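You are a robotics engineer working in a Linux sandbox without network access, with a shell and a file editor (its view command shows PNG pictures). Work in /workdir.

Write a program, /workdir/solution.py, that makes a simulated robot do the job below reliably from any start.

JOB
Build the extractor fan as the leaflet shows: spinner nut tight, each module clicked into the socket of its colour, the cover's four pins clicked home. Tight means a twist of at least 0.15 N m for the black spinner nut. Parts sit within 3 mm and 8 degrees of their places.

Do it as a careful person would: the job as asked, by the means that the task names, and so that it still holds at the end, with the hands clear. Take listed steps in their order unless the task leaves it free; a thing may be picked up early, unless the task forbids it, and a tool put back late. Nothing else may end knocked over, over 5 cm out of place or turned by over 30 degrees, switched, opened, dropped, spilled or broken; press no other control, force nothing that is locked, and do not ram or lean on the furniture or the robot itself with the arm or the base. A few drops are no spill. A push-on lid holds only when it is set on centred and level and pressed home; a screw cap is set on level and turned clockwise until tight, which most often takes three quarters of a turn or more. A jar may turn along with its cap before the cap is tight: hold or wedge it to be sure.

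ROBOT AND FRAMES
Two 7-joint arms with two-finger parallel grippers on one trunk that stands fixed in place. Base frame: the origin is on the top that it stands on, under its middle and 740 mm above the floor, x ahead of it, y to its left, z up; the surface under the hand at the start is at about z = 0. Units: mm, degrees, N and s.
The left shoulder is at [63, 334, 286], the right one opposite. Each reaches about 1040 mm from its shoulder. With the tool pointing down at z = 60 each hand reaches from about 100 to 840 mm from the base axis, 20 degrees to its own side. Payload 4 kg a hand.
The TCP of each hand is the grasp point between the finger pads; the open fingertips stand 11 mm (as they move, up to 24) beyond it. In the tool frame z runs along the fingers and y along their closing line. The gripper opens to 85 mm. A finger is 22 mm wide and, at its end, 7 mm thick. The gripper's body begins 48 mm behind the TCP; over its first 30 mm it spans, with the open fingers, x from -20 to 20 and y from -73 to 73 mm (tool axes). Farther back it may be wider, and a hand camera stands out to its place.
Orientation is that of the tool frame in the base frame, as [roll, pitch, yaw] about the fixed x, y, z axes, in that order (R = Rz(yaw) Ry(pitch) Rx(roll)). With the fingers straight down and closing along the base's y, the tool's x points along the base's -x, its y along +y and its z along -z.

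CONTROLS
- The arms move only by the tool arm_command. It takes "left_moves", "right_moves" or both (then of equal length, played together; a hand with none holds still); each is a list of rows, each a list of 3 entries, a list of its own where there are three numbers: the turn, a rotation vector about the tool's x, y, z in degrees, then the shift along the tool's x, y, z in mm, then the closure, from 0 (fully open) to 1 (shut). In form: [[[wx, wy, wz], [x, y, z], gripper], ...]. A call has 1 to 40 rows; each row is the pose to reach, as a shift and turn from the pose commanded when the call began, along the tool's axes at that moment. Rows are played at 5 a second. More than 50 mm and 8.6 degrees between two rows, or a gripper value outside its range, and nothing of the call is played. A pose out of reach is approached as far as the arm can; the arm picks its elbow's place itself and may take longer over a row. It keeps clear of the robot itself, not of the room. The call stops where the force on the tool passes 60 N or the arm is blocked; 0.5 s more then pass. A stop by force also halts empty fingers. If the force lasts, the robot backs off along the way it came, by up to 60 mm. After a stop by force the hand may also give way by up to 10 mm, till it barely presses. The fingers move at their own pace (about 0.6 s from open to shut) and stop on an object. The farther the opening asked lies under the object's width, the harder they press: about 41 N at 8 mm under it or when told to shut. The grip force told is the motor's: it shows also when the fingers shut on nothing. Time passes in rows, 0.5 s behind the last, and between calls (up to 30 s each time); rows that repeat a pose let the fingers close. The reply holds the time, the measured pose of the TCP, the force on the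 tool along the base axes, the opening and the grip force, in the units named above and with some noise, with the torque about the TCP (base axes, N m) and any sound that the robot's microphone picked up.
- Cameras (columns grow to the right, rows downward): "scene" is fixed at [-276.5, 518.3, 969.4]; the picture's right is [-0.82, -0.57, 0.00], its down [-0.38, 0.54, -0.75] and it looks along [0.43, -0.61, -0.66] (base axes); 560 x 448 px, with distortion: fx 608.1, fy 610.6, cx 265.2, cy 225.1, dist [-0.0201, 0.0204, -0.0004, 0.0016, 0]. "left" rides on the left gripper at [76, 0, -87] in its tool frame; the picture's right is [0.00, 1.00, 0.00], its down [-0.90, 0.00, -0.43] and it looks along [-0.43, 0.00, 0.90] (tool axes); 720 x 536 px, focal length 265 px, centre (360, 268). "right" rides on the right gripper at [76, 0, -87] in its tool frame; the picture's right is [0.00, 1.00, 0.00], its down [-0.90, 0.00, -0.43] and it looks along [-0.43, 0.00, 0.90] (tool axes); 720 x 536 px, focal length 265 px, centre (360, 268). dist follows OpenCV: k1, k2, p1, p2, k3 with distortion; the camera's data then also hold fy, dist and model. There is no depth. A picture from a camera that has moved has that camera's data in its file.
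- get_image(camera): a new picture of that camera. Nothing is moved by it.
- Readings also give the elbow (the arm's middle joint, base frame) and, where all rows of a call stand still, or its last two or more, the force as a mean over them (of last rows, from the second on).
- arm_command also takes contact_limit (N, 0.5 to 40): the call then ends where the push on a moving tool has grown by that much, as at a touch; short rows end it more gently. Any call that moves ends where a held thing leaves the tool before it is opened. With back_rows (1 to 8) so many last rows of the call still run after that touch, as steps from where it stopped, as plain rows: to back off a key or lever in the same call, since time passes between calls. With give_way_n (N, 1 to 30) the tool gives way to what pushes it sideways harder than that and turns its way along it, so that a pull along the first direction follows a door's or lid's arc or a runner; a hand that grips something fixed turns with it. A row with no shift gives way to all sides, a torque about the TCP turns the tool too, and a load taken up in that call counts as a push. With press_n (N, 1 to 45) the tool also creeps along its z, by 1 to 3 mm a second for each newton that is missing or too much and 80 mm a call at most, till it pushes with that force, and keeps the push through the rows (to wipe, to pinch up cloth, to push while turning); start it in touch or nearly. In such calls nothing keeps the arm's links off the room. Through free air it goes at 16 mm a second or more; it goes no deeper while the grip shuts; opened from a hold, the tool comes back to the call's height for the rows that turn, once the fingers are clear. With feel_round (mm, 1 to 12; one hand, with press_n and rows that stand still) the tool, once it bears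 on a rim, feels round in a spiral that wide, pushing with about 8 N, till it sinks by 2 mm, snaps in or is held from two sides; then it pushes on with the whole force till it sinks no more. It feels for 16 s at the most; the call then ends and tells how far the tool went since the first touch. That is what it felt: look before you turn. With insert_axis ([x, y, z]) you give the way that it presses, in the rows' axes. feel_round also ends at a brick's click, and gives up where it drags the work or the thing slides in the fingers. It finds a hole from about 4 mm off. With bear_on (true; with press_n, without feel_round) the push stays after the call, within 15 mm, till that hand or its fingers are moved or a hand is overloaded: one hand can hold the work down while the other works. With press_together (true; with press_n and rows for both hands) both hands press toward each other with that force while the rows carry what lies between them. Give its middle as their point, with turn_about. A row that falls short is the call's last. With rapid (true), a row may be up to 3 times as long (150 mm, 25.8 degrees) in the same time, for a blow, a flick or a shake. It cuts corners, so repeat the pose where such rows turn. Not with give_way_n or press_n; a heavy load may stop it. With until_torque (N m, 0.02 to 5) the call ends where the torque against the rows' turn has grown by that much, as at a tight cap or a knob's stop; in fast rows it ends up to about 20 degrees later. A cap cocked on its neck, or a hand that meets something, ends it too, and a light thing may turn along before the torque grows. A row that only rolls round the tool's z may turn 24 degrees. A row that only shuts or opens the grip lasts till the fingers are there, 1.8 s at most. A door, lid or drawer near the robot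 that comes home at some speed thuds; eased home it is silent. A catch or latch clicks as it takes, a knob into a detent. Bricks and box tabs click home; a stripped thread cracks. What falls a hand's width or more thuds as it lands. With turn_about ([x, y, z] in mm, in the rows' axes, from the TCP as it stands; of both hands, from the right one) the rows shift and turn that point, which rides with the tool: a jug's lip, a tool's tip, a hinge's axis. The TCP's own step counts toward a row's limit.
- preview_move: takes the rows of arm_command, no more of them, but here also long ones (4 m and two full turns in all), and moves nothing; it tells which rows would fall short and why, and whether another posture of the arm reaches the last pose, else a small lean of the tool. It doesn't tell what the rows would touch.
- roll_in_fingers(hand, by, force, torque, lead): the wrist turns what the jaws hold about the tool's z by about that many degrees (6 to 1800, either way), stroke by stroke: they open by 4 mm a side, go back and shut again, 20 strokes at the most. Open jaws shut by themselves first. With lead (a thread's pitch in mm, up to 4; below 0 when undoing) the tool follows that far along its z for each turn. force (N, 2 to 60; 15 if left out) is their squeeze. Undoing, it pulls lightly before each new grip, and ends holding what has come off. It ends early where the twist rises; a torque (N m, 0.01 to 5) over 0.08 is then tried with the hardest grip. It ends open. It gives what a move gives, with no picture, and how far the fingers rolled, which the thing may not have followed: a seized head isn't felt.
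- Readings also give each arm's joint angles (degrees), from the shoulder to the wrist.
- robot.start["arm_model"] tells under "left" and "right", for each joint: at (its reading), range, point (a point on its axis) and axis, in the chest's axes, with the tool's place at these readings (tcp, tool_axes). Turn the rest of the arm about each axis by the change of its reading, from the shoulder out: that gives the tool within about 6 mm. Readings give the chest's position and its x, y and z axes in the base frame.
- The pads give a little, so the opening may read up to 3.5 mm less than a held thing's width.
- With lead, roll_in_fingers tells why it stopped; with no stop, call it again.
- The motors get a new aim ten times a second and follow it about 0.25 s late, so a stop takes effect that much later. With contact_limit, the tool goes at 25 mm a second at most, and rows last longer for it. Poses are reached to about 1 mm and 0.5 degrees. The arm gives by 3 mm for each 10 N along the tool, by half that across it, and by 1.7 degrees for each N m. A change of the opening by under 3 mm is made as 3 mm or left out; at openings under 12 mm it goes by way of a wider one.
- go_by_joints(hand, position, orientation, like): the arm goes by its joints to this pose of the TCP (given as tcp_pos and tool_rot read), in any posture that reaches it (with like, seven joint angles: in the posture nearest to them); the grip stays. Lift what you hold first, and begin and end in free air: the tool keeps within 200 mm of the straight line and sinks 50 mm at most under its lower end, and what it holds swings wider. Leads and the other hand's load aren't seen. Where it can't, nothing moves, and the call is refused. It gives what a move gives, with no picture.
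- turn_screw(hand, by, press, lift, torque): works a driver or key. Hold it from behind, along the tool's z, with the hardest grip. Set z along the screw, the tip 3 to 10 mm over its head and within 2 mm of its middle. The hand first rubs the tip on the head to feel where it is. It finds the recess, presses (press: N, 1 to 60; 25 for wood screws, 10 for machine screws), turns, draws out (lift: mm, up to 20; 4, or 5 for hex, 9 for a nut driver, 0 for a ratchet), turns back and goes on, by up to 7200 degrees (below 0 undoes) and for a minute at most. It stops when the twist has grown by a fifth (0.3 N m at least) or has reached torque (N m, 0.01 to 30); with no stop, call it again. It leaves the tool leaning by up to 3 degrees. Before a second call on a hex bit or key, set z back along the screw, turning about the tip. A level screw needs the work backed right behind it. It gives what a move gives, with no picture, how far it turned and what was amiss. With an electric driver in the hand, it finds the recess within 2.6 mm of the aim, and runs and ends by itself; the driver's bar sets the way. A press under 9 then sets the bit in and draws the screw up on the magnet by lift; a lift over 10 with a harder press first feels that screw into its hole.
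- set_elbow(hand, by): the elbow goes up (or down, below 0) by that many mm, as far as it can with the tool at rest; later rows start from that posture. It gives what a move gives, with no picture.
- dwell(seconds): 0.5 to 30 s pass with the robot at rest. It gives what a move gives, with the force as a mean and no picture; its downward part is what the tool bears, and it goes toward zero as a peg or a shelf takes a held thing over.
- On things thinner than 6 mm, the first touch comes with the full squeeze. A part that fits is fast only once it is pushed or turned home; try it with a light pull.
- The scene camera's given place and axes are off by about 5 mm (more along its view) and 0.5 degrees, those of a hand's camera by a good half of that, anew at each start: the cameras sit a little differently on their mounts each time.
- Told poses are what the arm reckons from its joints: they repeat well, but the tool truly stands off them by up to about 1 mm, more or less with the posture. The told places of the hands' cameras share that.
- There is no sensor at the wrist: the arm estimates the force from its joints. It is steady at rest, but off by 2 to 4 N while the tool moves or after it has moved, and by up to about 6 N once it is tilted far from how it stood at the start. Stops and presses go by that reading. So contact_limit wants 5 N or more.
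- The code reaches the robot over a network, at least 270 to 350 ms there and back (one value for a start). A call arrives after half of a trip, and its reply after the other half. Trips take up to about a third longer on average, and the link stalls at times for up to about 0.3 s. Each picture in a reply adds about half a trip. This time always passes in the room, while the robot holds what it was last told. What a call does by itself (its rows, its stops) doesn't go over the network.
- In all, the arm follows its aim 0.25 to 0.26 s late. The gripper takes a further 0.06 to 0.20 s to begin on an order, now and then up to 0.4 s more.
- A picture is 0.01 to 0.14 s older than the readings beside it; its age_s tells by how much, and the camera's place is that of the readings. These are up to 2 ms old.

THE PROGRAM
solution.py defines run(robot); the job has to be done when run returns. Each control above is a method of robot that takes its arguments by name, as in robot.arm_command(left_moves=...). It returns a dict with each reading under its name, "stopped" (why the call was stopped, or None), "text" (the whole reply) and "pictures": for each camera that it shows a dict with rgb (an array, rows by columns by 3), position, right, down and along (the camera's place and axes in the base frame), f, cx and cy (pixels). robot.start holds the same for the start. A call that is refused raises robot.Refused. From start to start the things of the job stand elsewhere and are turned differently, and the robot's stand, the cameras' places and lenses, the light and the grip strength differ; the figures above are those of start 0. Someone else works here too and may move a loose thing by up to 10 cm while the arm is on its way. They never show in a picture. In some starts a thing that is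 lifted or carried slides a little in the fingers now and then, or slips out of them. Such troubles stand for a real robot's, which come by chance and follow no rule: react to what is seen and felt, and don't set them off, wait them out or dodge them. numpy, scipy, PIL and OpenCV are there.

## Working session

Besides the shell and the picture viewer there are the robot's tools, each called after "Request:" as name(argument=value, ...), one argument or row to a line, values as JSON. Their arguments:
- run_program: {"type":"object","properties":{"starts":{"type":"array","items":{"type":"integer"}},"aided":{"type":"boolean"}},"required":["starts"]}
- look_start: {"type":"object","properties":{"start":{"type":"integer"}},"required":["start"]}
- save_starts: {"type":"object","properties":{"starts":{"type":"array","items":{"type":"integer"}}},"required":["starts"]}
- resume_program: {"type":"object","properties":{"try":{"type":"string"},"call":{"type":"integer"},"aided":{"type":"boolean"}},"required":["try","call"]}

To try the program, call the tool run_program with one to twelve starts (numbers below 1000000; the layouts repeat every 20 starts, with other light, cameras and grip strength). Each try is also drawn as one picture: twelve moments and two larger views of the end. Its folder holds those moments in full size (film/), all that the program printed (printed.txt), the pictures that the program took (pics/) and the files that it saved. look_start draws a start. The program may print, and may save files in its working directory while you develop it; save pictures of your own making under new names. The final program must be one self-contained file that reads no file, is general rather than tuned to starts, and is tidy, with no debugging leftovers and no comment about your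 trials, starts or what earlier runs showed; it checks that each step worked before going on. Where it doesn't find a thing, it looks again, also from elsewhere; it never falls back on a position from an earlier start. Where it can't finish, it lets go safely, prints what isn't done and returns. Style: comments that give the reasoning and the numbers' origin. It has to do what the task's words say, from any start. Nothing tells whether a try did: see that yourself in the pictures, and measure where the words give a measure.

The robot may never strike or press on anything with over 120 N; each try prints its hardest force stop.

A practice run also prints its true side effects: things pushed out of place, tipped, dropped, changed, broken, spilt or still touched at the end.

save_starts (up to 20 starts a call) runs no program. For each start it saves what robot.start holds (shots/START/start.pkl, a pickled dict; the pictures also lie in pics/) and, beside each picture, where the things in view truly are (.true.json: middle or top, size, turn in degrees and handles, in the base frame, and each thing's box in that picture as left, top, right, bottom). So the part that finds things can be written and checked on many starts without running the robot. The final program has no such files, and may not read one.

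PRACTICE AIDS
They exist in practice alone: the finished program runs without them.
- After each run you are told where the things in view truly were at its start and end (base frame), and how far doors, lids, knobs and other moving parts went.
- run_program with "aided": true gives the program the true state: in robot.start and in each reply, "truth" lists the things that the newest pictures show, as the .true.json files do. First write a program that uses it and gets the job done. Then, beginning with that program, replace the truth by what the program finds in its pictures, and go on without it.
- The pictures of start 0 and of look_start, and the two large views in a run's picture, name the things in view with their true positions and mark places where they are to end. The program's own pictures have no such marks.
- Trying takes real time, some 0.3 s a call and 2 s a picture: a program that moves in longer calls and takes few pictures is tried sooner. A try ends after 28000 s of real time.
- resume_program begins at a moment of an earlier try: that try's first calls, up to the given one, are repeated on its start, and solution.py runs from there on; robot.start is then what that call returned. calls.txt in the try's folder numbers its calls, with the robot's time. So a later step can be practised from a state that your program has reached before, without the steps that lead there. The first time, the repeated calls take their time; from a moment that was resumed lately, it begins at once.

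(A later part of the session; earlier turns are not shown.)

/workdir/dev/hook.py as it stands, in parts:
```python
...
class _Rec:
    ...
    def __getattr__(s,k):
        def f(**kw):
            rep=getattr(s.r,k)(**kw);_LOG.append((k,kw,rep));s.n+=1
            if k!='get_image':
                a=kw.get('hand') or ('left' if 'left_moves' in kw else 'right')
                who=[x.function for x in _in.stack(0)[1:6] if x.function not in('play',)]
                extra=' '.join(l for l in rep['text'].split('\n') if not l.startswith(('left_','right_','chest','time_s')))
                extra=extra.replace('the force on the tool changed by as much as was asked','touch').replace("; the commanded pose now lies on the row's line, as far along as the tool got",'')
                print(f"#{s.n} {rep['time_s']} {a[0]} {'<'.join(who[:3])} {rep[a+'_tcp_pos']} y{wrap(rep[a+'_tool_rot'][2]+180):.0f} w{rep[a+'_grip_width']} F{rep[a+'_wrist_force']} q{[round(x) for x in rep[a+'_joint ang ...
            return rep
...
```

Request:
run_program(
  starts=[21],
)

```text
start 21: the program ran to its end; ended at 101 s after 46 calls; force stops 0; side effects: none; picture: runs/013_start21/film.png
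truly, at the start (base frame, mm): fan motor middle [415.0, -10.0, 42.0], turned -90.0 degrees; fan impeller middle [227.0, 60.0, 21.0], turned -90.0 degrees; louvred fan cover middle [331.0, -420.0, 38.0], turned -90.0 degrees; black spinner nut middle [415.0, -90.0, 17.0], turned -90.0 degrees; blue timer module middle [195.0, -28.0, 22.0], turned -90.0 degrees; green humidity module middle [195.0, -84.0, 22.0], turned -90.0 degrees; orange terminal module middle [245.0, -28.0, 22.0], turned -90.0 degrees; red fuse module middle [245.0, -84.0, 22.0], turned -90.0 degrees; grey push pin middle [201.0, -355.0, 25.0], turned -90.0 degrees; grey push pin middle [201.0, -400.0, 25.0], turned -90.0 degrees; grey push pin middle [201.0, -445.0, 25.0], turned -90.0 degrees; grey push pin middle [201.0, -490.0, 25.0], turned -90.0 degrees; yellow t-shirt middle [450.0, -668.0, 39.0], its own corners (two of the hem, then the upper outer ends) [[444.0, -748.0, 6.0], [427.0, -672.0, 5.0], [548.0, -653.0, 5.0], [376.0, -727.0, 7.0]], the middle of its top edge [504.0, -576.0, 6.0], 17% lying open; extractor fan leaflet middle [578.0, -234.0, 133.0], turned -89.0 degrees; shallow washing basket middle [460.0, -677.0, 43.0], turned -91.0 degrees; fan housing middle [265.0, -210.0, 49.0], turned -90.0 degrees
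truly, at the end (base frame, mm): fan motor middle [266.0, -211.0, 46.0], turned -90.0 degrees; fan impeller middle [227.0, 60.0, 21.0], turned -90.0 degrees; louvred fan cover middle [331.0, -420.0, 38.0], turned -90.0 degrees; black spinner nut middle [415.0, -90.0, 17.0], turned -90.0 degrees; blue timer module middle [195.0, -28.0, 22.0], turned -90.0 degrees; green humidity module middle [195.0, -84.0, 22.0], turned -90.0 degrees; orange terminal module middle [245.0, -28.0, 22.0], turned -90.0 degrees; red fuse module middle [245.0, -84.0, 22.0], turned -90.0 degrees; grey push pin middle [201.0, -355.0, 25.0], turned -90.0 degrees; grey push pin middle [201.0, -400.0, 25.0], turned -90.0 degrees; grey push pin middle [201.0, -445.0, 25.0], turned -90.0 degrees; grey push pin middle [201.0, -490.0, 25.0], turned -90.0 degrees; fan housing middle [265.0, -211.0, 49.0], turned -90.0 degrees; brown work board middle [315.0, -210.0, 25.0], turned -90.0 degrees; yellow t-shirt middle [450.0, -668.0, 39.0], its own corners (two of the hem, then the upper outer ends) [[444.0, -748.0, 6.0], [427.0, -672.0, 5.0], [548.0, -653.0, 5.0], [376.0, -727.0, 7.0]], the middle of its top edge [504.0, -576.0, 6.0], 17% lying open; shallow washing basket middle [460.0, -677.0, 43.0], turned -91.0 degrees
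F[-0.4, -1.9, -2.3] q[71, 50, 4, 72, -4, 60, -6] 7 left joints allow a turn about the tool's z of: [220.0, -200.0] stopped in row 9 (left hand): touch
#37 86.7 l lower<set_in<fit_part [267.0, -212.5, 83.4] y120 w8.1 F[-0.9, -1.0, -1.5] q[71, 50, 4, 72, -4, 60, -6] 15 left joints allow a turn about the tool's z of: [220.0, -200.0] stopped in row 6 (left hand): touch
#38 88.5 l move<set_in<fit_part [266.7, -212.2, 101.6] y120 w8.1 F[-1.0, -0.6, -2.2] q[71, 48, 4, 71, -4, 62, -6]  left joints allow a turn about the tool's z of: [210.0, -200.0]
   fit check_load MOTOR n39 sup 0.74 shown 0.60 at [ 266.  -210.7   40.9] yaw 0.3 tilt 0.9 moved [ 0.3 -0.4 -0.2]
   fit track HOUSING n39 sup 0.97 shown 0.82 at [ 266.1 -210.7   53.2] yaw -0.0 tilt 0.4 moved [ 0.3 -0.8 -0.1]
#40 90.7 l move<settle<set_in [267.1, -213.1, 92.5] y120 w8.1 F[-0.3, -1.3, -2.4] q[71, 49, 4, 71, -4, 62, -6]  left joints allow a turn about the tool's z of: [210.0, -200.0]
#41 94.2 l lower<set_in<fit_part [267.0, -212.5, 73.0] y120 w8.1 F[-1.4, -1.1, -1.4] q[70, 51, 4, 72, -4, 60, -6] 7 left joints allow a turn about the tool's z of: [210.0, -200.0] stopped in row 12 (left hand): touch
#42 95.6 l open_to<let_go<fit_part [267.0, -212.5, 73.3] y120 w24.1 F[-1.3, -1.0, 0.7] q[71, 51, 4, 72, -4, 60, -6]  left joints allow a turn about the tool's z of: [210.0, -200.0]
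#43 97.8 l move<let_go<fit_part [267.1, -212.9, 124.5] y120 w24.1 F[-1.5, -1.2, -2.3] q[70, 47, 4, 69, -3, 66, -6]  left joints allow a turn about the tool's z of: [210.0, -200.0]
#45 100.4 l move<travel<look_at [259.9, -192.5, 188.6] y111 w24.1 F[-1.1, -1.9, -1.9] q[70, 52, 2, 49, -1, 94, 1]  left joints allow a turn about the tool's z of: [190.0, -200.0]
   fit track HOUSING n46 sup 0.88 shown 0.99 at [ 266.4 -210.6   52.9] yaw -0.0 tilt 0.3 moved [ 0.3  0.1 -0.4]
   fit inspect MOTOR n46 sup 0.68 shown 0.76 at [ 265.4 -209.3    9.7] yaw 0.2 tilt 0.4 moved [-0.6  1.1 -2.7]
Traceback (most recent call last):
  File "solution.py", line 1030, in run
    try: _run(r)
         ~~~~^^^
  File "solution.py", line 999, in run
    job.build()
    ~~~~~~~~~^^
  File "solution.py", line 993, in build
    self.fit_part(part)
    ~~~~~~~~~~~~~^^^^^^
  File "solution.py", line 985, in fit_part
    self.accept(hand, part)
    ~~~~~~~~~~~^^^^^^^^^^^^
  File "solution.py", line 891, in accept
    raise Setback(f'the {part.name} sits {miss:.1f} mm and {turn:.0f} degrees off')
<run_path>.Setback: the motor sits 3.7 mm and 1 degrees off

real 117 cpu 5
```

```bash
cd /workdir; sed -e "s/[a-z]* joints allow a turn about the tool's z of: \[[^]]*\]//" runs/013_start21/printed.txt | cut -c1-170 | head -62; sed -i "s/'chest','time_s')))/'chest','time_s','left joints','right joints')))/" dev/hook.py; wc -l src/*
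```

```text
#1 4.8 r move<travel<park [390.5, -609.9, 280.2] y140 w85.2 F[-0.4, 3.0, 1.1] q[-25, 19, 21, 90, -7, 73, 7]  
#2 5.9 r move<travel<park [390.5, -609.9, 280.3] y140 w85.2 F[-0.3, 3.0, 1.2] q[-25, 19, 21, 90, -7, 73, 7]  
#3 10.3 l move<travel<look_at [294.7, -188.2, 308.3] y114 w85.2 F[0.3, -0.3, -0.8] q[70, 37, 9, 54, -6, 90, 4]  
   fit find_housing HOUSING n4 sup 1.00 shown 1.00 at [ 267.7 -211.6   56. ] yaw 0.1 tilt 0.1 moved [  7.7 -11.6   3. ]
#5 14.5 l move<travel<park [389.8, 230.3, 280.8] y163 w85.2 F[-2.0, -2.1, -0.7] q[40, 7, 26, 105, -3, 69, 4]  
#6 17.4 r move<travel<look_at [238.1, -375.1, 265.7] y166 w85.2 F[-0.1, 0.0, 0.4] q[-10, -15, 4, 127, 1, 68, -1]  
#8 22.8 r move<travel<look_at [286.4, -251.4, 166.5] y-65 w85.2 F[-0.8, -0.2, -0.4] q[16, 4, -3, 133, 0, 43, 96]  
#10 27.6 r move<travel<look_at [273.1, -208.4, 175.0] y-150 w85.2 F[-0.3, 0.4, -1.1] q[30, 22, 1, 114, 0, 70, 1]  
#12 32.3 r move<travel<look_at [242.2, -174.5, 166.9] y125 w85.2 F[0.4, 0.0, 1.1] q[44, 3, 4, 134, -1, 43, -94]  
   fit calibrate HOUSING n13 sup 0.86 shown 1.00 at [ 263.5 -209.6   53.1] yaw -0.7 tilt 0.0 moved [-4.2  2.  -2.9] [-0.5  0.6  6.7] [-0.01 -0.36  0.13]
#14 37.5 r move<travel<park [389.1, -636.9, 279.6] y137 w85.2 F[-0.1, 1.9, -0.3] q[-13, 24, 45, 87, -17, 76, 17]  
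#15 40.3 l move<travel<look_at [249.2, -13.8, 261.1] y119 w85.2 F[-0.2, -0.5, -1.8] q[68, 14, 8, 99, -2, 67, 2]  
#17 44.2 l move<travel<look_at [219.3, -221.3, 163.5] y-164 w85.2 F[-1.0, 0.5, -3.4] q[85, 44, 22, 71, -17, 69, -78]  
#19 48.8 l move<travel<look_at [258.8, -196.0, 171.5] y111 w85.2 F[-2.3, -0.8, -1.8] q[70, 53, 3, 50, -2, 92, 1]  
#21 53.4 l move<travel<look_at [303.9, -190.6, 164.3] y26 w85.2 F[0.5, -0.8, -1.1] q[56, 44, -17, 70, 13, 68, 81]  
   fit calibrate HOUSING n22 sup 0.96 shown 1.00 at [ 265.9 -210.1   53.1] yaw 0.0 tilt 0.2 moved [ 2.4 -0.5  0. ] [1.7 0.2 4. ] [ 0.09 -0.12  0.02]
   fit recognise MOTOR n22 sup 0.85 shown 1.00 at [419.1 -10.3   9.1] yaw -0.1 tilt 0.0 moved [7.1 7.7 0. ]
   fit recognise MOTOR n22 sup 0.85 shown 1.00 at [419.1 -10.3   9.1] yaw 0.0 tilt 0.0 moved [7.1 7.7 0. ]
   fit recognise MOTOR n22 sup 0.88 shown 1.00 at [419.1 -10.3   9.1] yaw 89.7 tilt 0.0 moved [7.1 7.7 0. ]
   fit recognise IMPELLER n22 sup 0.99 shown 1.00 at [228.8  60.    9.4] yaw 0.1 tilt 0.0 moved [-7.2  6.   0.3]
   fit recognise IMPELLER n22 sup 0.98 shown 1.00 at [228.8  60.    9.3] yaw 60.1 tilt 0.0 moved [-7.2  6.   0.2]
   fit recognise NUT n22 sup 0.97 shown 1.00 at [419.4 -91.3   9.1] yaw -0.8 tilt 0.0 moved [ 1.4 -1.3  0. ]
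   fit recognise red n22 sup 0.78 shown 1.00 at [246.9 -85.4   9.1] yaw 0.2 tilt 0.0 moved [-1.1  0.6 -0. ]
   fit recognise red n22 sup 0.75 shown 1.00 at [246.8 -85.4   9.1] yaw 2.0 tilt 0.0 moved [-1.2  0.6 -0. ]
   fit recognise red n22 sup 0.81 shown 1.00 at [247.  -85.4   9.1] yaw -181.1 tilt 0.0 moved [-1.   0.6 -0. ]
   fit recognise green n22 sup 1.00 shown 1.00 at [196.7 -85.6   9.1] yaw 0.2 tilt 0.0 moved [-1.3  0.4  0. ]
   fit recognise green n22 sup 0.68 shown 1.00 at [190.7 -86.    9.1] yaw 2.7 tilt 0.0 moved [-7.3 -0.   0. ]
   fit recognise green n22 sup 1.00 shown 1.00 at [196.7 -85.6   9.1] yaw -180.7 tilt 0.0 moved [-1.3  0.4 -0. ]
   fit recognise orange n22 sup 0.78 shown 1.00 at [246.7 -28.4   9.1] yaw 0.4 tilt 0.0 moved [-1.3  5.6 -0. ]
   fit recognise orange n22 sup 0.89 shown 1.00 at [246.5 -28.3   9.1] yaw 3.0 tilt 0.0 moved [-1.5  5.7 -0. ]
   fit recognise orange n22 sup 0.47 shown 1.00 at [242.5 -29.9   9.1] yaw 86.2 tilt 0.0 moved [-5.5  4.1  0. ]
   fit recognise orange n22 sup 0.49 shown 1.00 at [247.1 -28.4   9.1] yaw -246.0 tilt 0.0 moved [-0.9  5.6  0. ]
   fit recognise orange n22 sup 0.86 shown 1.00 at [246.6 -28.2   9.1] yaw -182.8 tilt 0.0 moved [-1.4  5.8 -0. ]
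   fit recognise blue n22 sup 0.97 shown 1.00 at [196.6 -28.7   9.1] yaw -0.3 tilt 0.0 moved [-1.4  1.3 -0. ]
   fit recognise blue n22 sup 1.00 shown 1.00 at [196.6 -28.7   9.1] yaw 1.3 tilt 0.0 moved [-1.4  1.3 -0. ]
   fit recognise blue n22 sup 0.46 shown 1.00 at [199.8 -30.9   9.1] yaw -269.8 tilt 0.0 moved [ 1.8 -0.9  0. ]
   fit recognise blue n22 sup 0.51 shown 1.00 at [194.4 -27.1   9.1] yaw -231.7 tilt 0.0 moved [-3.6  2.9  0. ]
   fit recognise blue n22 sup 1.00 shown 1.00 at [196.7 -28.6   9.1] yaw -181.9 tilt 0.0 moved [-1.3  1.4 -0. ]
   fit recognise PIN_IN_RACK n22 sup 0.48 shown 1.00 at [404.4 104.3  11.1] yaw -2.4 tilt 0.0 moved [-1.6  2.3  0. ]
   fit recognise PIN_IN_RACK n22 sup 0.50 shown 1.00 at [354.9 106.7  11.1] yaw 1.3 tilt 0.0 moved [0.9 4.7 0. ]
   fit recognise PIN_IN_RACK n22 sup 0.48 shown 1.00 at [404.4 104.3  11.1] yaw -2.4 tilt 0.0 moved [-1.6  2.3  0. ]
   fit recognise PIN_IN_RACK n22 sup 0.50 shown 1.00 at [354.9 106.7  11.1] yaw 1.3 tilt 0.0 moved [0.9 4.7 0. ]
   fit recognise PIN_IN_RACK n22 sup 0.48 shown 1.00 at [404.4 104.3  11.1] yaw -2.4 tilt 0.0 moved [-1.6  2.3  0. ]
   fit recognise PIN_IN_RACK n22 sup 0.50 shown 1.00 at [354.9 106.7  11.1] yaw 1.3 tilt 0.0 moved [0.9 4.7 0. ]
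   fit recognise PIN_IN_RACK n22 sup 0.48 shown 1.00 at [404.4 104.3  11.1] yaw -2.4 tilt 0.0 moved [-1.6  2.3  0. ]
   fit recognise PIN_IN_RACK n22 sup 0.50 shown 1.00 at [354.9 106.7  11.1] yaw 1.3 tilt 0.0 moved [0.9 4.7 0. ]
   fit recognise PIN_IN_RACK n22 sup 1.00 shown 1.00 at [ 200.9 -355.8   11.1] yaw 0.8 tilt 0.0 moved [-1.1  0.2  0. ]
   fit recognise PIN_IN_RACK n22 sup 1.00 shown 1.00 at [ 200.8 -401.4   11.1] yaw -1.9 tilt 0.0 moved [-1.2  0.6  0. ]
   fit recognise PIN_IN_RACK n22 sup 1.00 shown 1.00 at [ 200.8 -401.4   11.1] yaw -1.9 tilt 0.0 moved [-1.2  0.6  0. ]
   fit recognise PIN_IN_RACK n22 sup 0.77 shown 0.68 at [ 203.1 -448.1   11.1] yaw 1.4 tilt 0.0 moved [-0.9 -0.1  0. ]
   fit recognise PIN_IN_RACK n22 sup 0.50 shown 1.00 at [ 414.9 -101.8   11.1] yaw -0.8 tilt 0.0 moved [ 0.9 -5.8 -0. ]
   fit recognise PIN_IN_RACK n22 sup 0.50 shown 1.00 at [ 414.9 -101.8   11.1] yaw -0.8 tilt 0.0 moved [ 0.9 -5.8 -0. ]
#23 60.6 l move<travel<look_at [388.9, 18.7, 198.7] y136 w85.2 F[0.1, -0.4, -1.5] q[50, 25, 10, 95, -5, 60, 5]  
   fit recognise MOTOR n24 sup 0.76 shown 1.00 at [416.3  -9.9   8.8] yaw -0.2 tilt 0.0 moved [-9.7  4.1 -0.3]
   fit recognise MOTOR n24 sup 0.75 shown 1.00 at [416.1 -10.1   8.8] yaw 3.8 tilt 0.0 moved [-9.9  3.9 -0.3]
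#25 64.0 l move<travel<take [415.9, -9.3, 113.6] y120 w23.7 F[0.2, -1.6, -2.2] q[46, 36, 5, 93, -4, 50, 20]  
   fit take MOTOR n26 sup 0.71 shown 1.00 at [415.5  -9.3   7.1] yaw 0.1 tilt 0.0 moved [-0.8  0.6 -1.7]
   fit take MOTOR n26 sup 0.75 shown 1.00 at [415.4  -9.1   7.1] yaw -0.1 tilt 0.0 moved [-0.1  0.1 -0. ]
#27 66.0 l move<settle<take [415.2, -9.1, 103.4] y120 w23.7 F[-0.6, -2.7, -1.9] q[47, 37, 5, 94, -4, 48, 19]  
#28 69.0 l lower<take<fit_part [415.9, -9.4, 68.0] y120 w23.7 F[-0.6, -1.2, -2.8] q[46, 41, 4, 96, -4, 44, 20] 7 
#29 70.7 l open_to<take<fit_part [415.8, -9.4, 68.1] y120 w8.1 F[-0.4, -1.4, -2.2] q[46, 41, 4, 96, -4, 44, 20]  
#30 72.5 l move<take<fit_part [415.4, -9.7, 90.3] y120 w8.1 F[-1.3, -0.1, -2.2] q[46, 38, 4, 95, -3, 47, 20]  
  135 src/1_geometry.py
   84 src/2_kit.py
  224 src/3_seeing.py
  144 src/4_hand.py
  414 src/5_job.py
 1001 total
```

```bash
cd /workdir; ls; ls runs | tail -20; wc -l src/*; cat dev/build.sh; cat dev/hook.py
```

```text
dev
pics
runs
shots
solution.py
src
start0
v
002_start0
003_start0
004_start0
005_start0
006_start0
007_start0
008_start0
009_start0
010_start0
011_start0
012_start0
013_start21
  135 src/1_geometry.py
   84 src/2_kit.py
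  224 src/3_seeing.py
  144 src/4_hand.py
  414 src/5_job.py
 1001 total
#!/bin/bash
cd /workdir; cat src/[1-9]_*.py > dev/sol.py; cp dev/sol.py solution.py
[ "$1" = clean ] || cat dev/hook.py >> solution.py
python -c "import solution" && wc -l solution.py


# ======== development only
import pickle as _pk, time as _t, traceback as _tb, inspect as _in
_LOG=[];_run=run;_fit=fit
class _Rec:
    def __init__(s,r): s.r=r;s.start=r.start;s.Refused=r.Refused;s.n=0;_LOG.append(('start',{},r.start))
    def __getattr__(s,k):
        def f(**kw):
            rep=getattr(s.r,k)(**kw);_LOG.append((k,kw,rep));s.n+=1
            if k!='get_image':
                a=kw.get('hand') or ('left' if 'left_moves' in kw else 'right')
                who=[x.function for x in _in.stack(0)[1:6] if x.function not in('play',)]
                extra=' '.join(l for l in rep['text'].split('\n') if not l.startswith(('left_','right_','chest','time_s','left joints','right joints')))
                extra=extra.replace('the force on the tool changed by as much as was asked','touch').replace("; the commanded pose now lies on the row's line, as far along as the tool got",'')
                print(f"#{s.n} {rep['time_s']} {a[0]} {'<'.join(who[:3])} {rep[a+'_tcp_pos']} y{wrap(rep[a+'_tool_rot'][2]+180):.0f} w{rep[a+'_grip_width']} F{rep[a+'_wrist_force']} q{[round(x) for x in rep[a+'_joint angles']]} {kw.get('contact_limit','')} {extra[:200]}")
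            return rep
        return f
def _name(sh):
    return next((k for k,v in globals().items() if v is sh),sh.stuff[0])
def fit(shape,pose,views,*a,**k):
    m=_fit(shape,pose,views,*a,**k);who=_in.stack(0)[1].function
    if who!='recognise' or m.support>0.45:
        print(f"   fit {who} {_name(shape)} n{len(_LOG)-1} sup {m.support:.2f} shown {m.shown:.2f} at {m.pose[:3,3].round(1)} yaw {yaw_of(m.pose):.1f} tilt {tilt_of(m.pose):.1f} moved {(m.pose[:3,3]-pose[:3,3]).round(1)}",
              *([m.mount[:3,3].round(1),turn_of(m.mount).round(2)] if k.get('mount') else []))
    return m
def run(robot):
    t=_t.time();r=_Rec(robot)
    try: _run(r)
    except Exception: print(_tb.format_exc()[-900:])
    finally:
        for k,kw,rep in _LOG:
            for p in rep['pictures'].values(): p['rgb']=np.array(p['rgb'])
        if not hasattr(robot,'replay'): _pk.dump(_LOG,open('x_log.pkl','wb'))
        print('real',round(_t.time()-t),'cpu',round(_t.process_time()))
```

```bash
cd /workdir; cat src/1_geometry.py src/2_kit.py
```

```text
"""Builds the extractor fan: motor, impeller, nut, four modules, cover, four pins.

Every part is found by its colour, measured by fitting its outline to the hand cameras' pictures,
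measured again in the fingers just over its place, and set in by touch. Lengths are in mm, angles
in degrees; a pose is a 4 x 4 matrix in the base frame unless said otherwise.
"""
from dataclasses import dataclass
from itertools import product

import cv2
import numpy as np
from numpy.linalg import inv, norm
from scipy.spatial import ConvexHull
from scipy.spatial.transform import Rotation


class Setback(Exception):
    """A step didn't work out; it may be tried again."""


# ------------------------------------------------------------------------------------- geometry

def frame(shift=(0, 0, 0), turn=(0, 0, 0)):
    """The pose of a shift and a rotation vector."""
    pose = np.eye(4)
    pose[:3, :3] = Rotation.from_rotvec(np.array(turn, float), degrees=True).as_matrix()
    pose[:3, 3] = shift
    return pose


def turn_of(pose):
    return Rotation.from_matrix(pose[:3, :3]).as_rotvec(degrees=True)


def apply(pose, points):
    return np.asarray(points, float) @ pose[:3, :3].T + pose[:3, 3]


def spun(pose, angle):
    """The pose turned about its own z."""
    return pose @ frame(turn=(0, 0, angle))


def raised(pose, height):
    return frame((0, 0, height)) @ pose


def bearing(vector):
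    return np.degrees(np.arctan2(vector[1], vector[0]))


def yaw_of(pose):
    """The turn about the vertical, read off the y axis, which stays level when a tool leans."""
    return bearing(pose[:3, 1]) - 90


def tilt_of(pose):
    return np.degrees(np.arccos(np.clip(pose[2, 2], -1, 1)))


def wrap(angle, period=360):
    return (angle + period / 2) % period - period / 2


def ramp(value, low, high):
    return np.clip((value - low) / (high - low), 0, 1)


def box(length, width, bottom, top, bevel=0.0):
    return np.array([(i * (length / 2 - a), j * (width / 2 - b), z)
                     for i, j in product((-1, 1), repeat=2)
                     for a, b, c in ((0, bevel, bevel), (bevel, 0, bevel), (bevel, bevel, 0))
                     for z in (bottom + c, top - c)])


def lathe(profile, at=(0, 0), sides=24):
    """The corners of a round body, from (radius, height) pairs."""
    return np.array([(at[0] + r * np.cos(a), at[1] + r * np.sin(a), z) for r, z in profile
                     for a in np.arange(sides) * 2 * np.pi / sides])


def hole(radius, height, at=(0, 0)):
    """A hole is drawn as a thin dark disc."""
    return 'hole', lathe([(radius, height), (radius, height + 0.05)], at)


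class Shape:
    """A body made of convex pieces, each given as (stuff, corners)."""

    def __init__(self, pieces):
        self.stuff = np.array([stuff for stuff, _ in pieces])
        self.corners = np.vstack([corners for _, corners in pieces])
        planes, edges, owner, self.first = [], [], [], []
        for piece, (_, corners) in enumerate(pieces):
            hull = ConvexHull(corners)
            self.first.append(sum(map(len, planes)))
            planes.append(np.unique(hull.equations.round(5), axis=0))
            for face, side in product(range(len(hull.simplices)), range(3)):
                other = hull.neighbors[face, side]
                normals = hull.equations[[face, other], :3]
                if face < other and norm(normals[0] - normals[1]) > 1e-4:
                    edges.append([*corners[np.delete(hull.simplices[face], side)], *normals])
                    owner.append(piece)
        self.planes, self.edges, self.owner = np.vstack(planes), np.array(edges), np.array(owner)

    def gap(self, points):
        """How near the nearest of the points comes (a lower bound; below 0 inside)."""
        beyond = points @ self.planes[:, :3].T + self.planes[:, 3]
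        return np.maximum.reduceat(beyond, self.first, axis=1).min()

    def cast(self, eye, points):
        """For the rays from eye to points: the share of the way to the first hit, and its stuff."""
        rate = (points - eye) @ self.planes[:, :3].T
        rate[abs(rate) < 1e-9] = 1e-9
        way = -(self.planes[:, :3] @ eye + self.planes[:, 3]) / rate
        enter = np.maximum.reduceat(np.where(rate < 0, way, 0), self.first, axis=1)
        leave = np.minimum.reduceat(np.where(rate > 0, way, np.inf), self.first, axis=1)
        enter[enter >= leave] = np.inf
        return enter.min(1), self.stuff[enter.argmin(1)]

    def outline(self, eye, spacing):
        """Points on the pieces' silhouettes, spacing radians apart, with outward normals and stuff."""
        a, b, one, other = self.edges.transpose(1, 0, 2)
        rim = (((eye - a) * one).sum(1) > 0) != (((eye - a) * other).sum(1) > 0)
        a, b, away, owner = a[rim], b[rim], (one + other)[rim], self.owner[rim]
        out = np.cross(b - a, a - eye)
        size = np.maximum(norm(out, axis=1), 1e-9)
        out *= (np.sign((out * away).sum(1)) / size)[:, None]
        span = size / ((a - eye) ** 2).sum(1)
        stops = np.arange(spacing / 2, span.sum() - 1e-9, spacing)
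        edge = np.searchsorted(span.cumsum(), stops)
        share = (span.cumsum()[edge] - stops) / span[edge]
        return a[edge] + share[:, None] * (b - a)[edge], out[edge], self.stuff[owner[edge]]


# -------------------------------------------------------------------------------------- the kit
# The sizes were measured on the parts from several camera views. The housing's frame lies in the
# middle of its plate's top; a part's frame lies in the middle of its foot.

SOCKETS = {'red': (-58, -56), 'green': (58, -56), 'orange': (-58, 56), 'blue': (58, 56)}
POSTS = [(66, 0), (0, 66), (-66, 0), (0, -66)]
PLATE_HEIGHT = 44       # of the plate's top over the work board, on its two blocks
SOCKET_HEIGHT = 7.4
POST_HEIGHT = 36
BUILT_HEIGHT = 61       # nothing stands higher over the plate than a pin that is not yet pressed
THREAD_PITCH = 1.25


def housing_shape():
    ring = lathe([(1, 0)], sides=16)
    duct, edge = 46 * ring, 80 * ring / abs(ring).max(1, keepdims=True)
    pieces = [('plain', np.array([rim[j] + (0, 0, z) for rim in (duct, edge) for j in (k - 1, k)
                                  for z in (-3, 0)])) for k in range(16)]       # the plate
    pieces += [('plain', box(43, 43, -43, -26))]                                # the motor's seat
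    pieces += [('plain', box(124, 26, -PLATE_HEIGHT, -3) + (0, y, 0)) for y in (-67, 67)]
    wall = [(23.7, 29.6, 0), (23.7, 29.6, SOCKET_HEIGHT), (20.6, 26.6, SOCKET_HEIGHT),
            (19, 25, 6.6), (19, 25, 0)]
    signs = [(1, 1), (-1, 1), (-1, -1), (1, -1), (1, 1)]
    for (colour, (x, y)), side in product(SOCKETS.items(), range(4)):
        pieces.append((colour, np.array([(x + i * length / 2, y + j * width / 2, z)
                                         for length, width, z in wall for i, j in signs[side:side + 2]])))
    pieces += [('plain', lathe([(7.5, 0), (7.5, POST_HEIGHT)], post, 12)) for post in POSTS]
    return Shape(pieces)


def impeller_shape():
    rim = [(14, 7), (36.8, 13.7), (38.8, 13.4), (40.3, 11.7), (43.1, 0.5)]
    blade = apply(frame((0, 0, 5.9), (17.5, 0, 0)),
                  [(r, side * half, z) for r, half in rim for side in (-1, 1) for z in (-0.8, 0.8)])
    return Shape([('teal', lathe([(16, 0), (16, 23)])), hole(4.25, 23)]
                 + [('teal', apply(frame(turn=(0, 0, 30 + 60 * k)), blade)) for k in range(6)])


HOUSING = housing_shape()
IMPELLER = impeller_shape()
MOTOR = Shape([('black', box(36, 36, 0, 22, 0.7)), ('orange', lathe([(17, 22), (17, 28)])),
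               ('steel', lathe([(11, 28), (11, 32.5)])),
               ('steel', lathe([(4, 32.5), (4, 65), (3, 66)], sides=12))])
NUT = Shape([('black', lathe([(13, 0), (13, 11.5), (9.5, 16)]))])
COVER = Shape([('white', box(167.2, 167.2, 0, 42)), ('plain', lathe([(17, 42), (17, 57)]))]
              + [hole(4, 42, post) for post in POSTS])
PIN = Shape([('grey', lathe([(9, 18), (9, 26.2), (7.3, 28)])),
             ('grey', lathe([(1.8, 0), (3, 3), (3, 18)], sides=12))])
PIN_IN_RACK = Shape([('grey', lathe([(9, 18), (9, 26.2), (7.3, 28)])), ('plain', lathe([(14, 0), (14, 18)]))])


@dataclass(eq=False)
class Part:
    name: str
    shape: Shape
    colour: str         # what it is searched by: a patch of this colour ...
    patch: tuple        # ... of this radius, at this height
    period: float       # it looks the same after this turn; 0 if round
    grip: float         # the fingertips' height over its foot when it is held
    widths: tuple       # its width there: one if round, else along its y and its x
    home: tuple         # its place in the housing's frame
    entry: float        # so far over its place it meets what guides it
    loose: float = 0    # so far over its place it stops until it is screwed or pressed home
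    pose: np.ndarray = None     # where it was last seen
    seat: np.ndarray = None     # once it is fitted: its pose in the housing's frame

    @property
    def height(self):
        return self.shape.corners[:, 2].max()


def kit():
    """The parts in the leaflet's order."""
    parts = [Part('motor', MOTOR, 'orange', (16, 26), 90, 36.5, (8,), (0, 0, -40), 14),
             Part('impeller', IMPELLER, 'teal', (34, 10), 60, 14, (32,), (0, 0, -7), 33),
             Part('nut', NUT, 'black', (13, 10), 0, 2.6, (26,), (0, 0, 16), 10, 7)]
    parts += [Part(f'{colour} module', Shape([(colour, box(18, 24, 0, 26, 0.6))]), colour, (12, 18),
                   180, 12, (24, 18), (*at, 0), SOCKET_HEIGHT, 6.3) for colour, at in SOCKETS.items()]
    parts += [Part('cover', COVER, 'louvres', (45, 42), 180, 44.5, (34,), (0, 0, -3), 39)]
    parts += [Part(f'pin {number}', PIN, 'grey', (9, 26), 0, 19.5, (18,), (*post, 23), 16, 10)
              for number, post in enumerate(POSTS, 1)]
    return parts
```

```bash
cd /workdir; cat src/3_seeing.py
```

```text
# --------------------------------------------------------------------------------------- seeing
# Colours are compared as logarithms of red, green and blue, so that brightness drops out.

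# Directions of the strong colours in the plane (log red/green, log green/blue).
HUES = {'red': (1, 0), 'orange': (0.6, 0.8), 'green': (-0.8, 0.6), 'blue': (-0.55, -0.83), 'teal': (-1, 0)}

# For each stuff, two mixes of the log colours; at its outline at least one of them falls outward,
# whether the brown board, wood or white plastic lies behind.
DARK, COLD = (-0.7, -0.7, -0.7), (-1.2, -0.3, 0.6)
CUES = {'red': [(1, -1, 0)] * 2, 'orange': [(1, 0, -1)] * 2, 'green': [(-0.5, 1, -0.5)] * 2,
        'blue': [(-1, 0, 1)] * 2, 'teal': [(-1, 1, 0)] * 2, 'white': [(0.4, 0.4, 0.5)] * 2,
        'black': [(-1.5, 0, 0.5), (-1, 0, 1)], 'steel': [(-1, 0, 1)] * 2,
        'grey': [COLD, (-1, 0, 1)], 'hole': [DARK] * 2}

# Pictures are searched as plan views of the table in front of the robot, in cells of 2 mm.
CELL, PLAN_CORNER, PLAN_SIZE = 2.0, np.array([60.0, -800.0]), (330, 700)
FINGER_ROW = 292        # the fingers fill a hand camera's picture from this row down


def to_cell(xy):
    return (np.asarray(xy)[..., :2] - PLAN_CORNER) / CELL


def to_place(cell):
    return np.asarray(cell) * CELL + PLAN_CORNER


def blur(plan, sigma):
    return cv2.GaussianBlur(np.float32(plan), (0, 0), sigma / CELL)


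def peaks(plan, least, count):
    """The places of a plan's highest local peaks."""
    plan = np.float32(plan)
    rows, columns = np.nonzero((plan >= cv2.dilate(plan, np.ones((9, 9)))) & (plan > least))
    return [to_place((columns[k], rows[k])) for k in np.argsort(-plan[rows, columns])[:count]]


class View:
    """A hand camera's picture. hides lists what rides in front of it, as (shape, pose)."""

    def __init__(self, picture, mount, hides):
        self.rgb = np.asarray(picture['rgb'], np.float32)
        self.focal = picture['f']
        self.centre = np.array([picture['cx'], picture['cy']]) - 0.5
        told = frame(picture['position'])
        told[:3, :3] = Rotation.from_matrix(
            np.transpose([picture['right'], picture['down'], picture['along']])).as_matrix()
        self.pose, self.hides = told @ mount, hides
        self.tint = np.zeros(3, np.float32)

    def pixels(self, points):
        seen = apply(inv(self.pose), points)
        return self.focal * seen[..., :2] / np.maximum(seen[..., 2:], 1e-3) + self.centre

    def sample(self, pixels):
        pixels = np.float32(pixels)
        return cv2.remap(self.rgb, pixels[..., 0], pixels[..., 1], cv2.INTER_LINEAR,
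                         borderMode=cv2.BORDER_REPLICATE)

    def logs(self, rgb):
        return np.log(rgb + 12) - self.tint     # the 12 keeps the grain in black parts small

    def plan(self, level):
        """The log colours on a level plane, and which of its cells the picture shows."""
        grid = to_place(np.stack(np.meshgrid(*map(np.arange, PLAN_SIZE)), -1))
        pixels = self.pixels(np.dstack([grid, np.full(grid.shape[:2], level)]))
        shown = ((pixels > 0) & (pixels < (self.rgb.shape[1] - 1, FINGER_ROW))).all(-1)
        return self.logs(self.sample(np.clip(pixels, -1, 1e4))), shown

    def visible_outline(self, shape, pose, others):
        """The shape's outline as far as it shows: points, outward normals, stuff, and its share."""
        eye = apply(inv(pose), self.pose[:3, 3])
        points, out, stuff = shape.outline(eye, 2 / self.focal)
        out = out * norm(points - eye, axis=1, keepdims=True) / self.focal    # one pixel long
        keep = np.isin(stuff, list(CUES)) & (shape.cast(eye, points - 0.6 * out)[1] == stuff)
        for beyond in (0.3, 1.5):
            way, behind = shape.cast(eye, points + beyond * out)
            keep &= np.isinf(way) | ((way > 0.97) & (behind != stuff))
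        whole = max(keep.sum(), 1)
        points, out, stuff = apply(pose, points[keep]), out[keep] @ pose[:3, :3].T, stuff[keep]
        pixels = self.pixels(points)
        keep = ((pixels > 4) & (pixels < np.subtract(self.rgb.shape[1::-1], 5))).all(1)
        for (other, where), side in product([*others, *self.hides], (-2, 2)):
            back = inv(where)
            keep &= other.cast(apply(back, self.pose[:3, 3]), apply(back, points + side * out))[0] > 0.99
        return points[keep], out[keep], stuff[keep], keep.sum() / whole

    def edges(self, points, out, stuff, reach, cues):
        """Searches across an outline, reach pixels each way, for the edge in the picture.

        Gives the edge's offset in pixels, whether it is a clear one, and how the outline moves
        across itself in pixels for each mm that its point moves.
        """
        pixels = self.pixels(points)
        ray = points - self.pose[:3, 3]
        along = self.pixels(points + 0.01 * np.cross(ray, out)) - pixels
        along /= norm(along, axis=1, keepdims=True)
        across = along[:, ::-1] * (1, -1)
        across *= np.sign(((self.pixels(points + out) - pixels) * across).sum(1, keepdims=True))
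        steps = np.arange(-reach - 2, reach + 2.01, 0.5)
        line = pixels[:, None] + steps[:, None] * across[:, None]
        profile = sum(self.sample(line + k * along[:, None]) for k in (-1, 0, 1)) / 3
        cue = np.einsum('psc,pkc->psk', self.logs(profile), [cues[name] for name in stuff])
        fall = (cue[:, 2:-6] - cue[:, 6:-2]).max(2)
        best = (fall * (1 - 0.4 * (steps[4:-4] / reach) ** 2)).argmax(1)
        each = np.arange(len(points))
        # A blurred edge lies where the two colours beside it mix half and half.
        window = profile[each[:, None], best[:, None] + np.arange(9)]
        window -= window[:, -2:].mean(1, keepdims=True)
        step = window[:, :2].mean(1)
        inside = np.einsum('psc,pc->ps', window, step) / np.maximum((step ** 2).sum(1), 1)[:, None]
        offset = steps[best + 4] + 0.5 * (np.clip(inside, 0, 1).sum(1) - 4.5)
        slope = np.column_stack([across * self.focal, -(across * (pixels - self.centre)).sum(1)])
        slope = slope @ self.pose[:3, :3].T / (ray @ self.pose[:3, 2])[:, None]
        return offset, fall[each, best] > 0.08, slope


def likeness(logs, colour):
    """From 0 to 1, how well log colours go with a colour's name."""
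    warm, yellow = logs[..., 0] - logs[..., 1], logs[..., 1] - logs[..., 2]
    if colour in HUES:
        a, b = HUES[colour]
        strength = a * warm + b * yellow - 1.2 * abs(a * yellow - b * warm)
        return ramp(strength, 0.3, 0.6) if colour == 'orange' else ramp(strength, 0.15, 0.4)
    if colour == 'brown':
        return ramp(warm, 0.1, 0.16) * ramp(warm - yellow, -0.05, 0.02) * ramp(warm, 0.7, 0.6)
    return ramp(warm + yellow, 0.3, 0.1) * ramp(np.hypot(warm, yellow), 0.45, 0.3)


@dataclass
class Match:
    pose: np.ndarray
    support: float      # the share of the visible outline that lies on edges, in the worst view
    shown: float        # the share of the outline that is visible, in the best view
    mount: np.ndarray   # the correction to the camera's mount, if one was asked for


def fit(shape, pose, views, leeway, reaches=(6, 4, 2.5, 2), others=(), axes=None, mount=0, cues=CUES):
    """Moves a shape until its outline lies on the pictures' edges (robust Gauss-Newton).

    leeway is how far the pose may be off: three shifts and three turns, along axes (a pose; else
    the shape's own). mount is the same for the camera's mount. others may hide the shape.
    """
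    def levers(points, slope, about):
        turning = np.radians(np.cross(points - about[:3, 3], slope))
        return np.hstack([slope @ about[:3, :3], turning @ about[:3, :3]])

    stiffness = np.maximum(np.r_[leeway, np.ones(6) * mount], 1e-4) ** -2.0
    pivot = np.eye(4) if axes is None else inv(pose) @ axes
    moved, correction = np.zeros(12), np.eye(4)
    for reach in reaches:
        rows, offsets, clear, source, shown = [], [], [], [], 0
        for number, view in enumerate(views):
            points, out, stuff, share = view.visible_outline(shape, pose, others)
            if len(points) >= 10:
                offset, found, slope = view.edges(points, out, stuff, reach, cues)
                rows.append(np.hstack([levers(points, slope, pose @ pivot), -levers(points, slope, view.pose)]))
                offsets += list(offset)
                clear += list(found)
                source += [number] * len(points)
                shown = max(shown, share)
        if not rows:
            return Match(pose, 0, 0, correction)
        rows, offsets, clear, source = np.vstack(rows), np.array(offsets), np.array(clear), np.array(source)
        step = np.zeros(12)
        for scale in np.geomspace(reach / 2, 0.4, 8):
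            weighted = rows.T * (clear / (1 + ((offsets - rows @ step) / scale) ** 2))
            step = np.linalg.solve(weighted @ rows + np.diag(stiffness), weighted @ offsets - stiffness * moved)
        moved += step
        pose = pose @ pivot @ frame(step[:3], step[3:6]) @ inv(pivot)
        shift = frame(step[6:9], step[9:])
        correction = correction @ shift
        for view in views:
            view.pose = view.pose @ shift
    agrees = clear & (abs(offsets - rows @ step) < 1)
    return Match(pose, min(agrees[source == k].mean() for k in set(source)), shown, correction)


def spot_housing(view, level):
    """A rough pose of the housing, from its four coloured sockets lying in their pattern."""
    logs, shown = view.plan(level + SOCKET_HEIGHT / 2)
    plans = {colour: blur(likeness(logs, colour) * shown, 9) for colour in SOCKETS}
    best, pose = 0.03, None
    for yaw in range(0, 360, 5):
        score = np.inf
        for colour, at in SOCKETS.items():
            x, y, _ = apply(frame(turn=(0, 0, yaw)), (*at, 0)) / CELL
            score = np.minimum(score, np.roll(plans[colour], (-round(y), -round(x)), (0, 1)))
        if score.max() > best:
            best, pose = score.max(), frame((*peaks(score, 0, 1)[0], level), (0, 0, yaw))
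    return pose


def spot_board(views, level):
    """The four corners of the brown work board."""
    brown = 0
    for view in views:
        logs, shown = view.plan(level)
        brown = np.maximum(brown, blur(likeness(logs, 'brown') * shown, 4))
    _, labels, sizes, _ = cv2.connectedComponentsWithStats(np.uint8(brown > 0.6))
    if len(sizes) < 2:
        return None
    cells = np.argwhere(labels == 1 + sizes[1:, cv2.CC_STAT_AREA].argmax())[:, ::-1]
    return to_place(cv2.boxPoints(cv2.minAreaRect(np.float32(cells))))


def spot_part(view, part, level, region):
    """Rough poses at which the part may stand on a level, within a region of the plan."""
    radius, height = part.patch
    logs, shown = view.plan(level + height)
    if part.colour == 'louvres':
        # Only the louvres have strong edges that all run one way over a wide patch.
        down, right = np.gradient(logs.mean(2))
        grain = (right + 1j * down) ** 2 * cv2.erode(np.uint8(shown), np.ones((5, 5)))
        grain = blur(grain.real, radius / 2) + 1j * blur(grain.imag, radius / 2)
        return [frame((*at, level), (0, 0, np.angle(grain[tuple(to_cell(at).astype(int)[::-1])], deg=True) / 2))
                for at in peaks(abs(grain) * region, 0.005, 2)]
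    like = likeness(logs, part.colour) * shown
    contrast = blur(like, radius / 2) - blur(like, radius * 1.3)
    turns = np.arange(0, part.period, 30 if part.period > 60 else 20) if part.period else [0]
    return [frame((*at, level), (0, 0, yaw)) for at in peaks(contrast * region, 0.08, 6) for yaw in turns]
```

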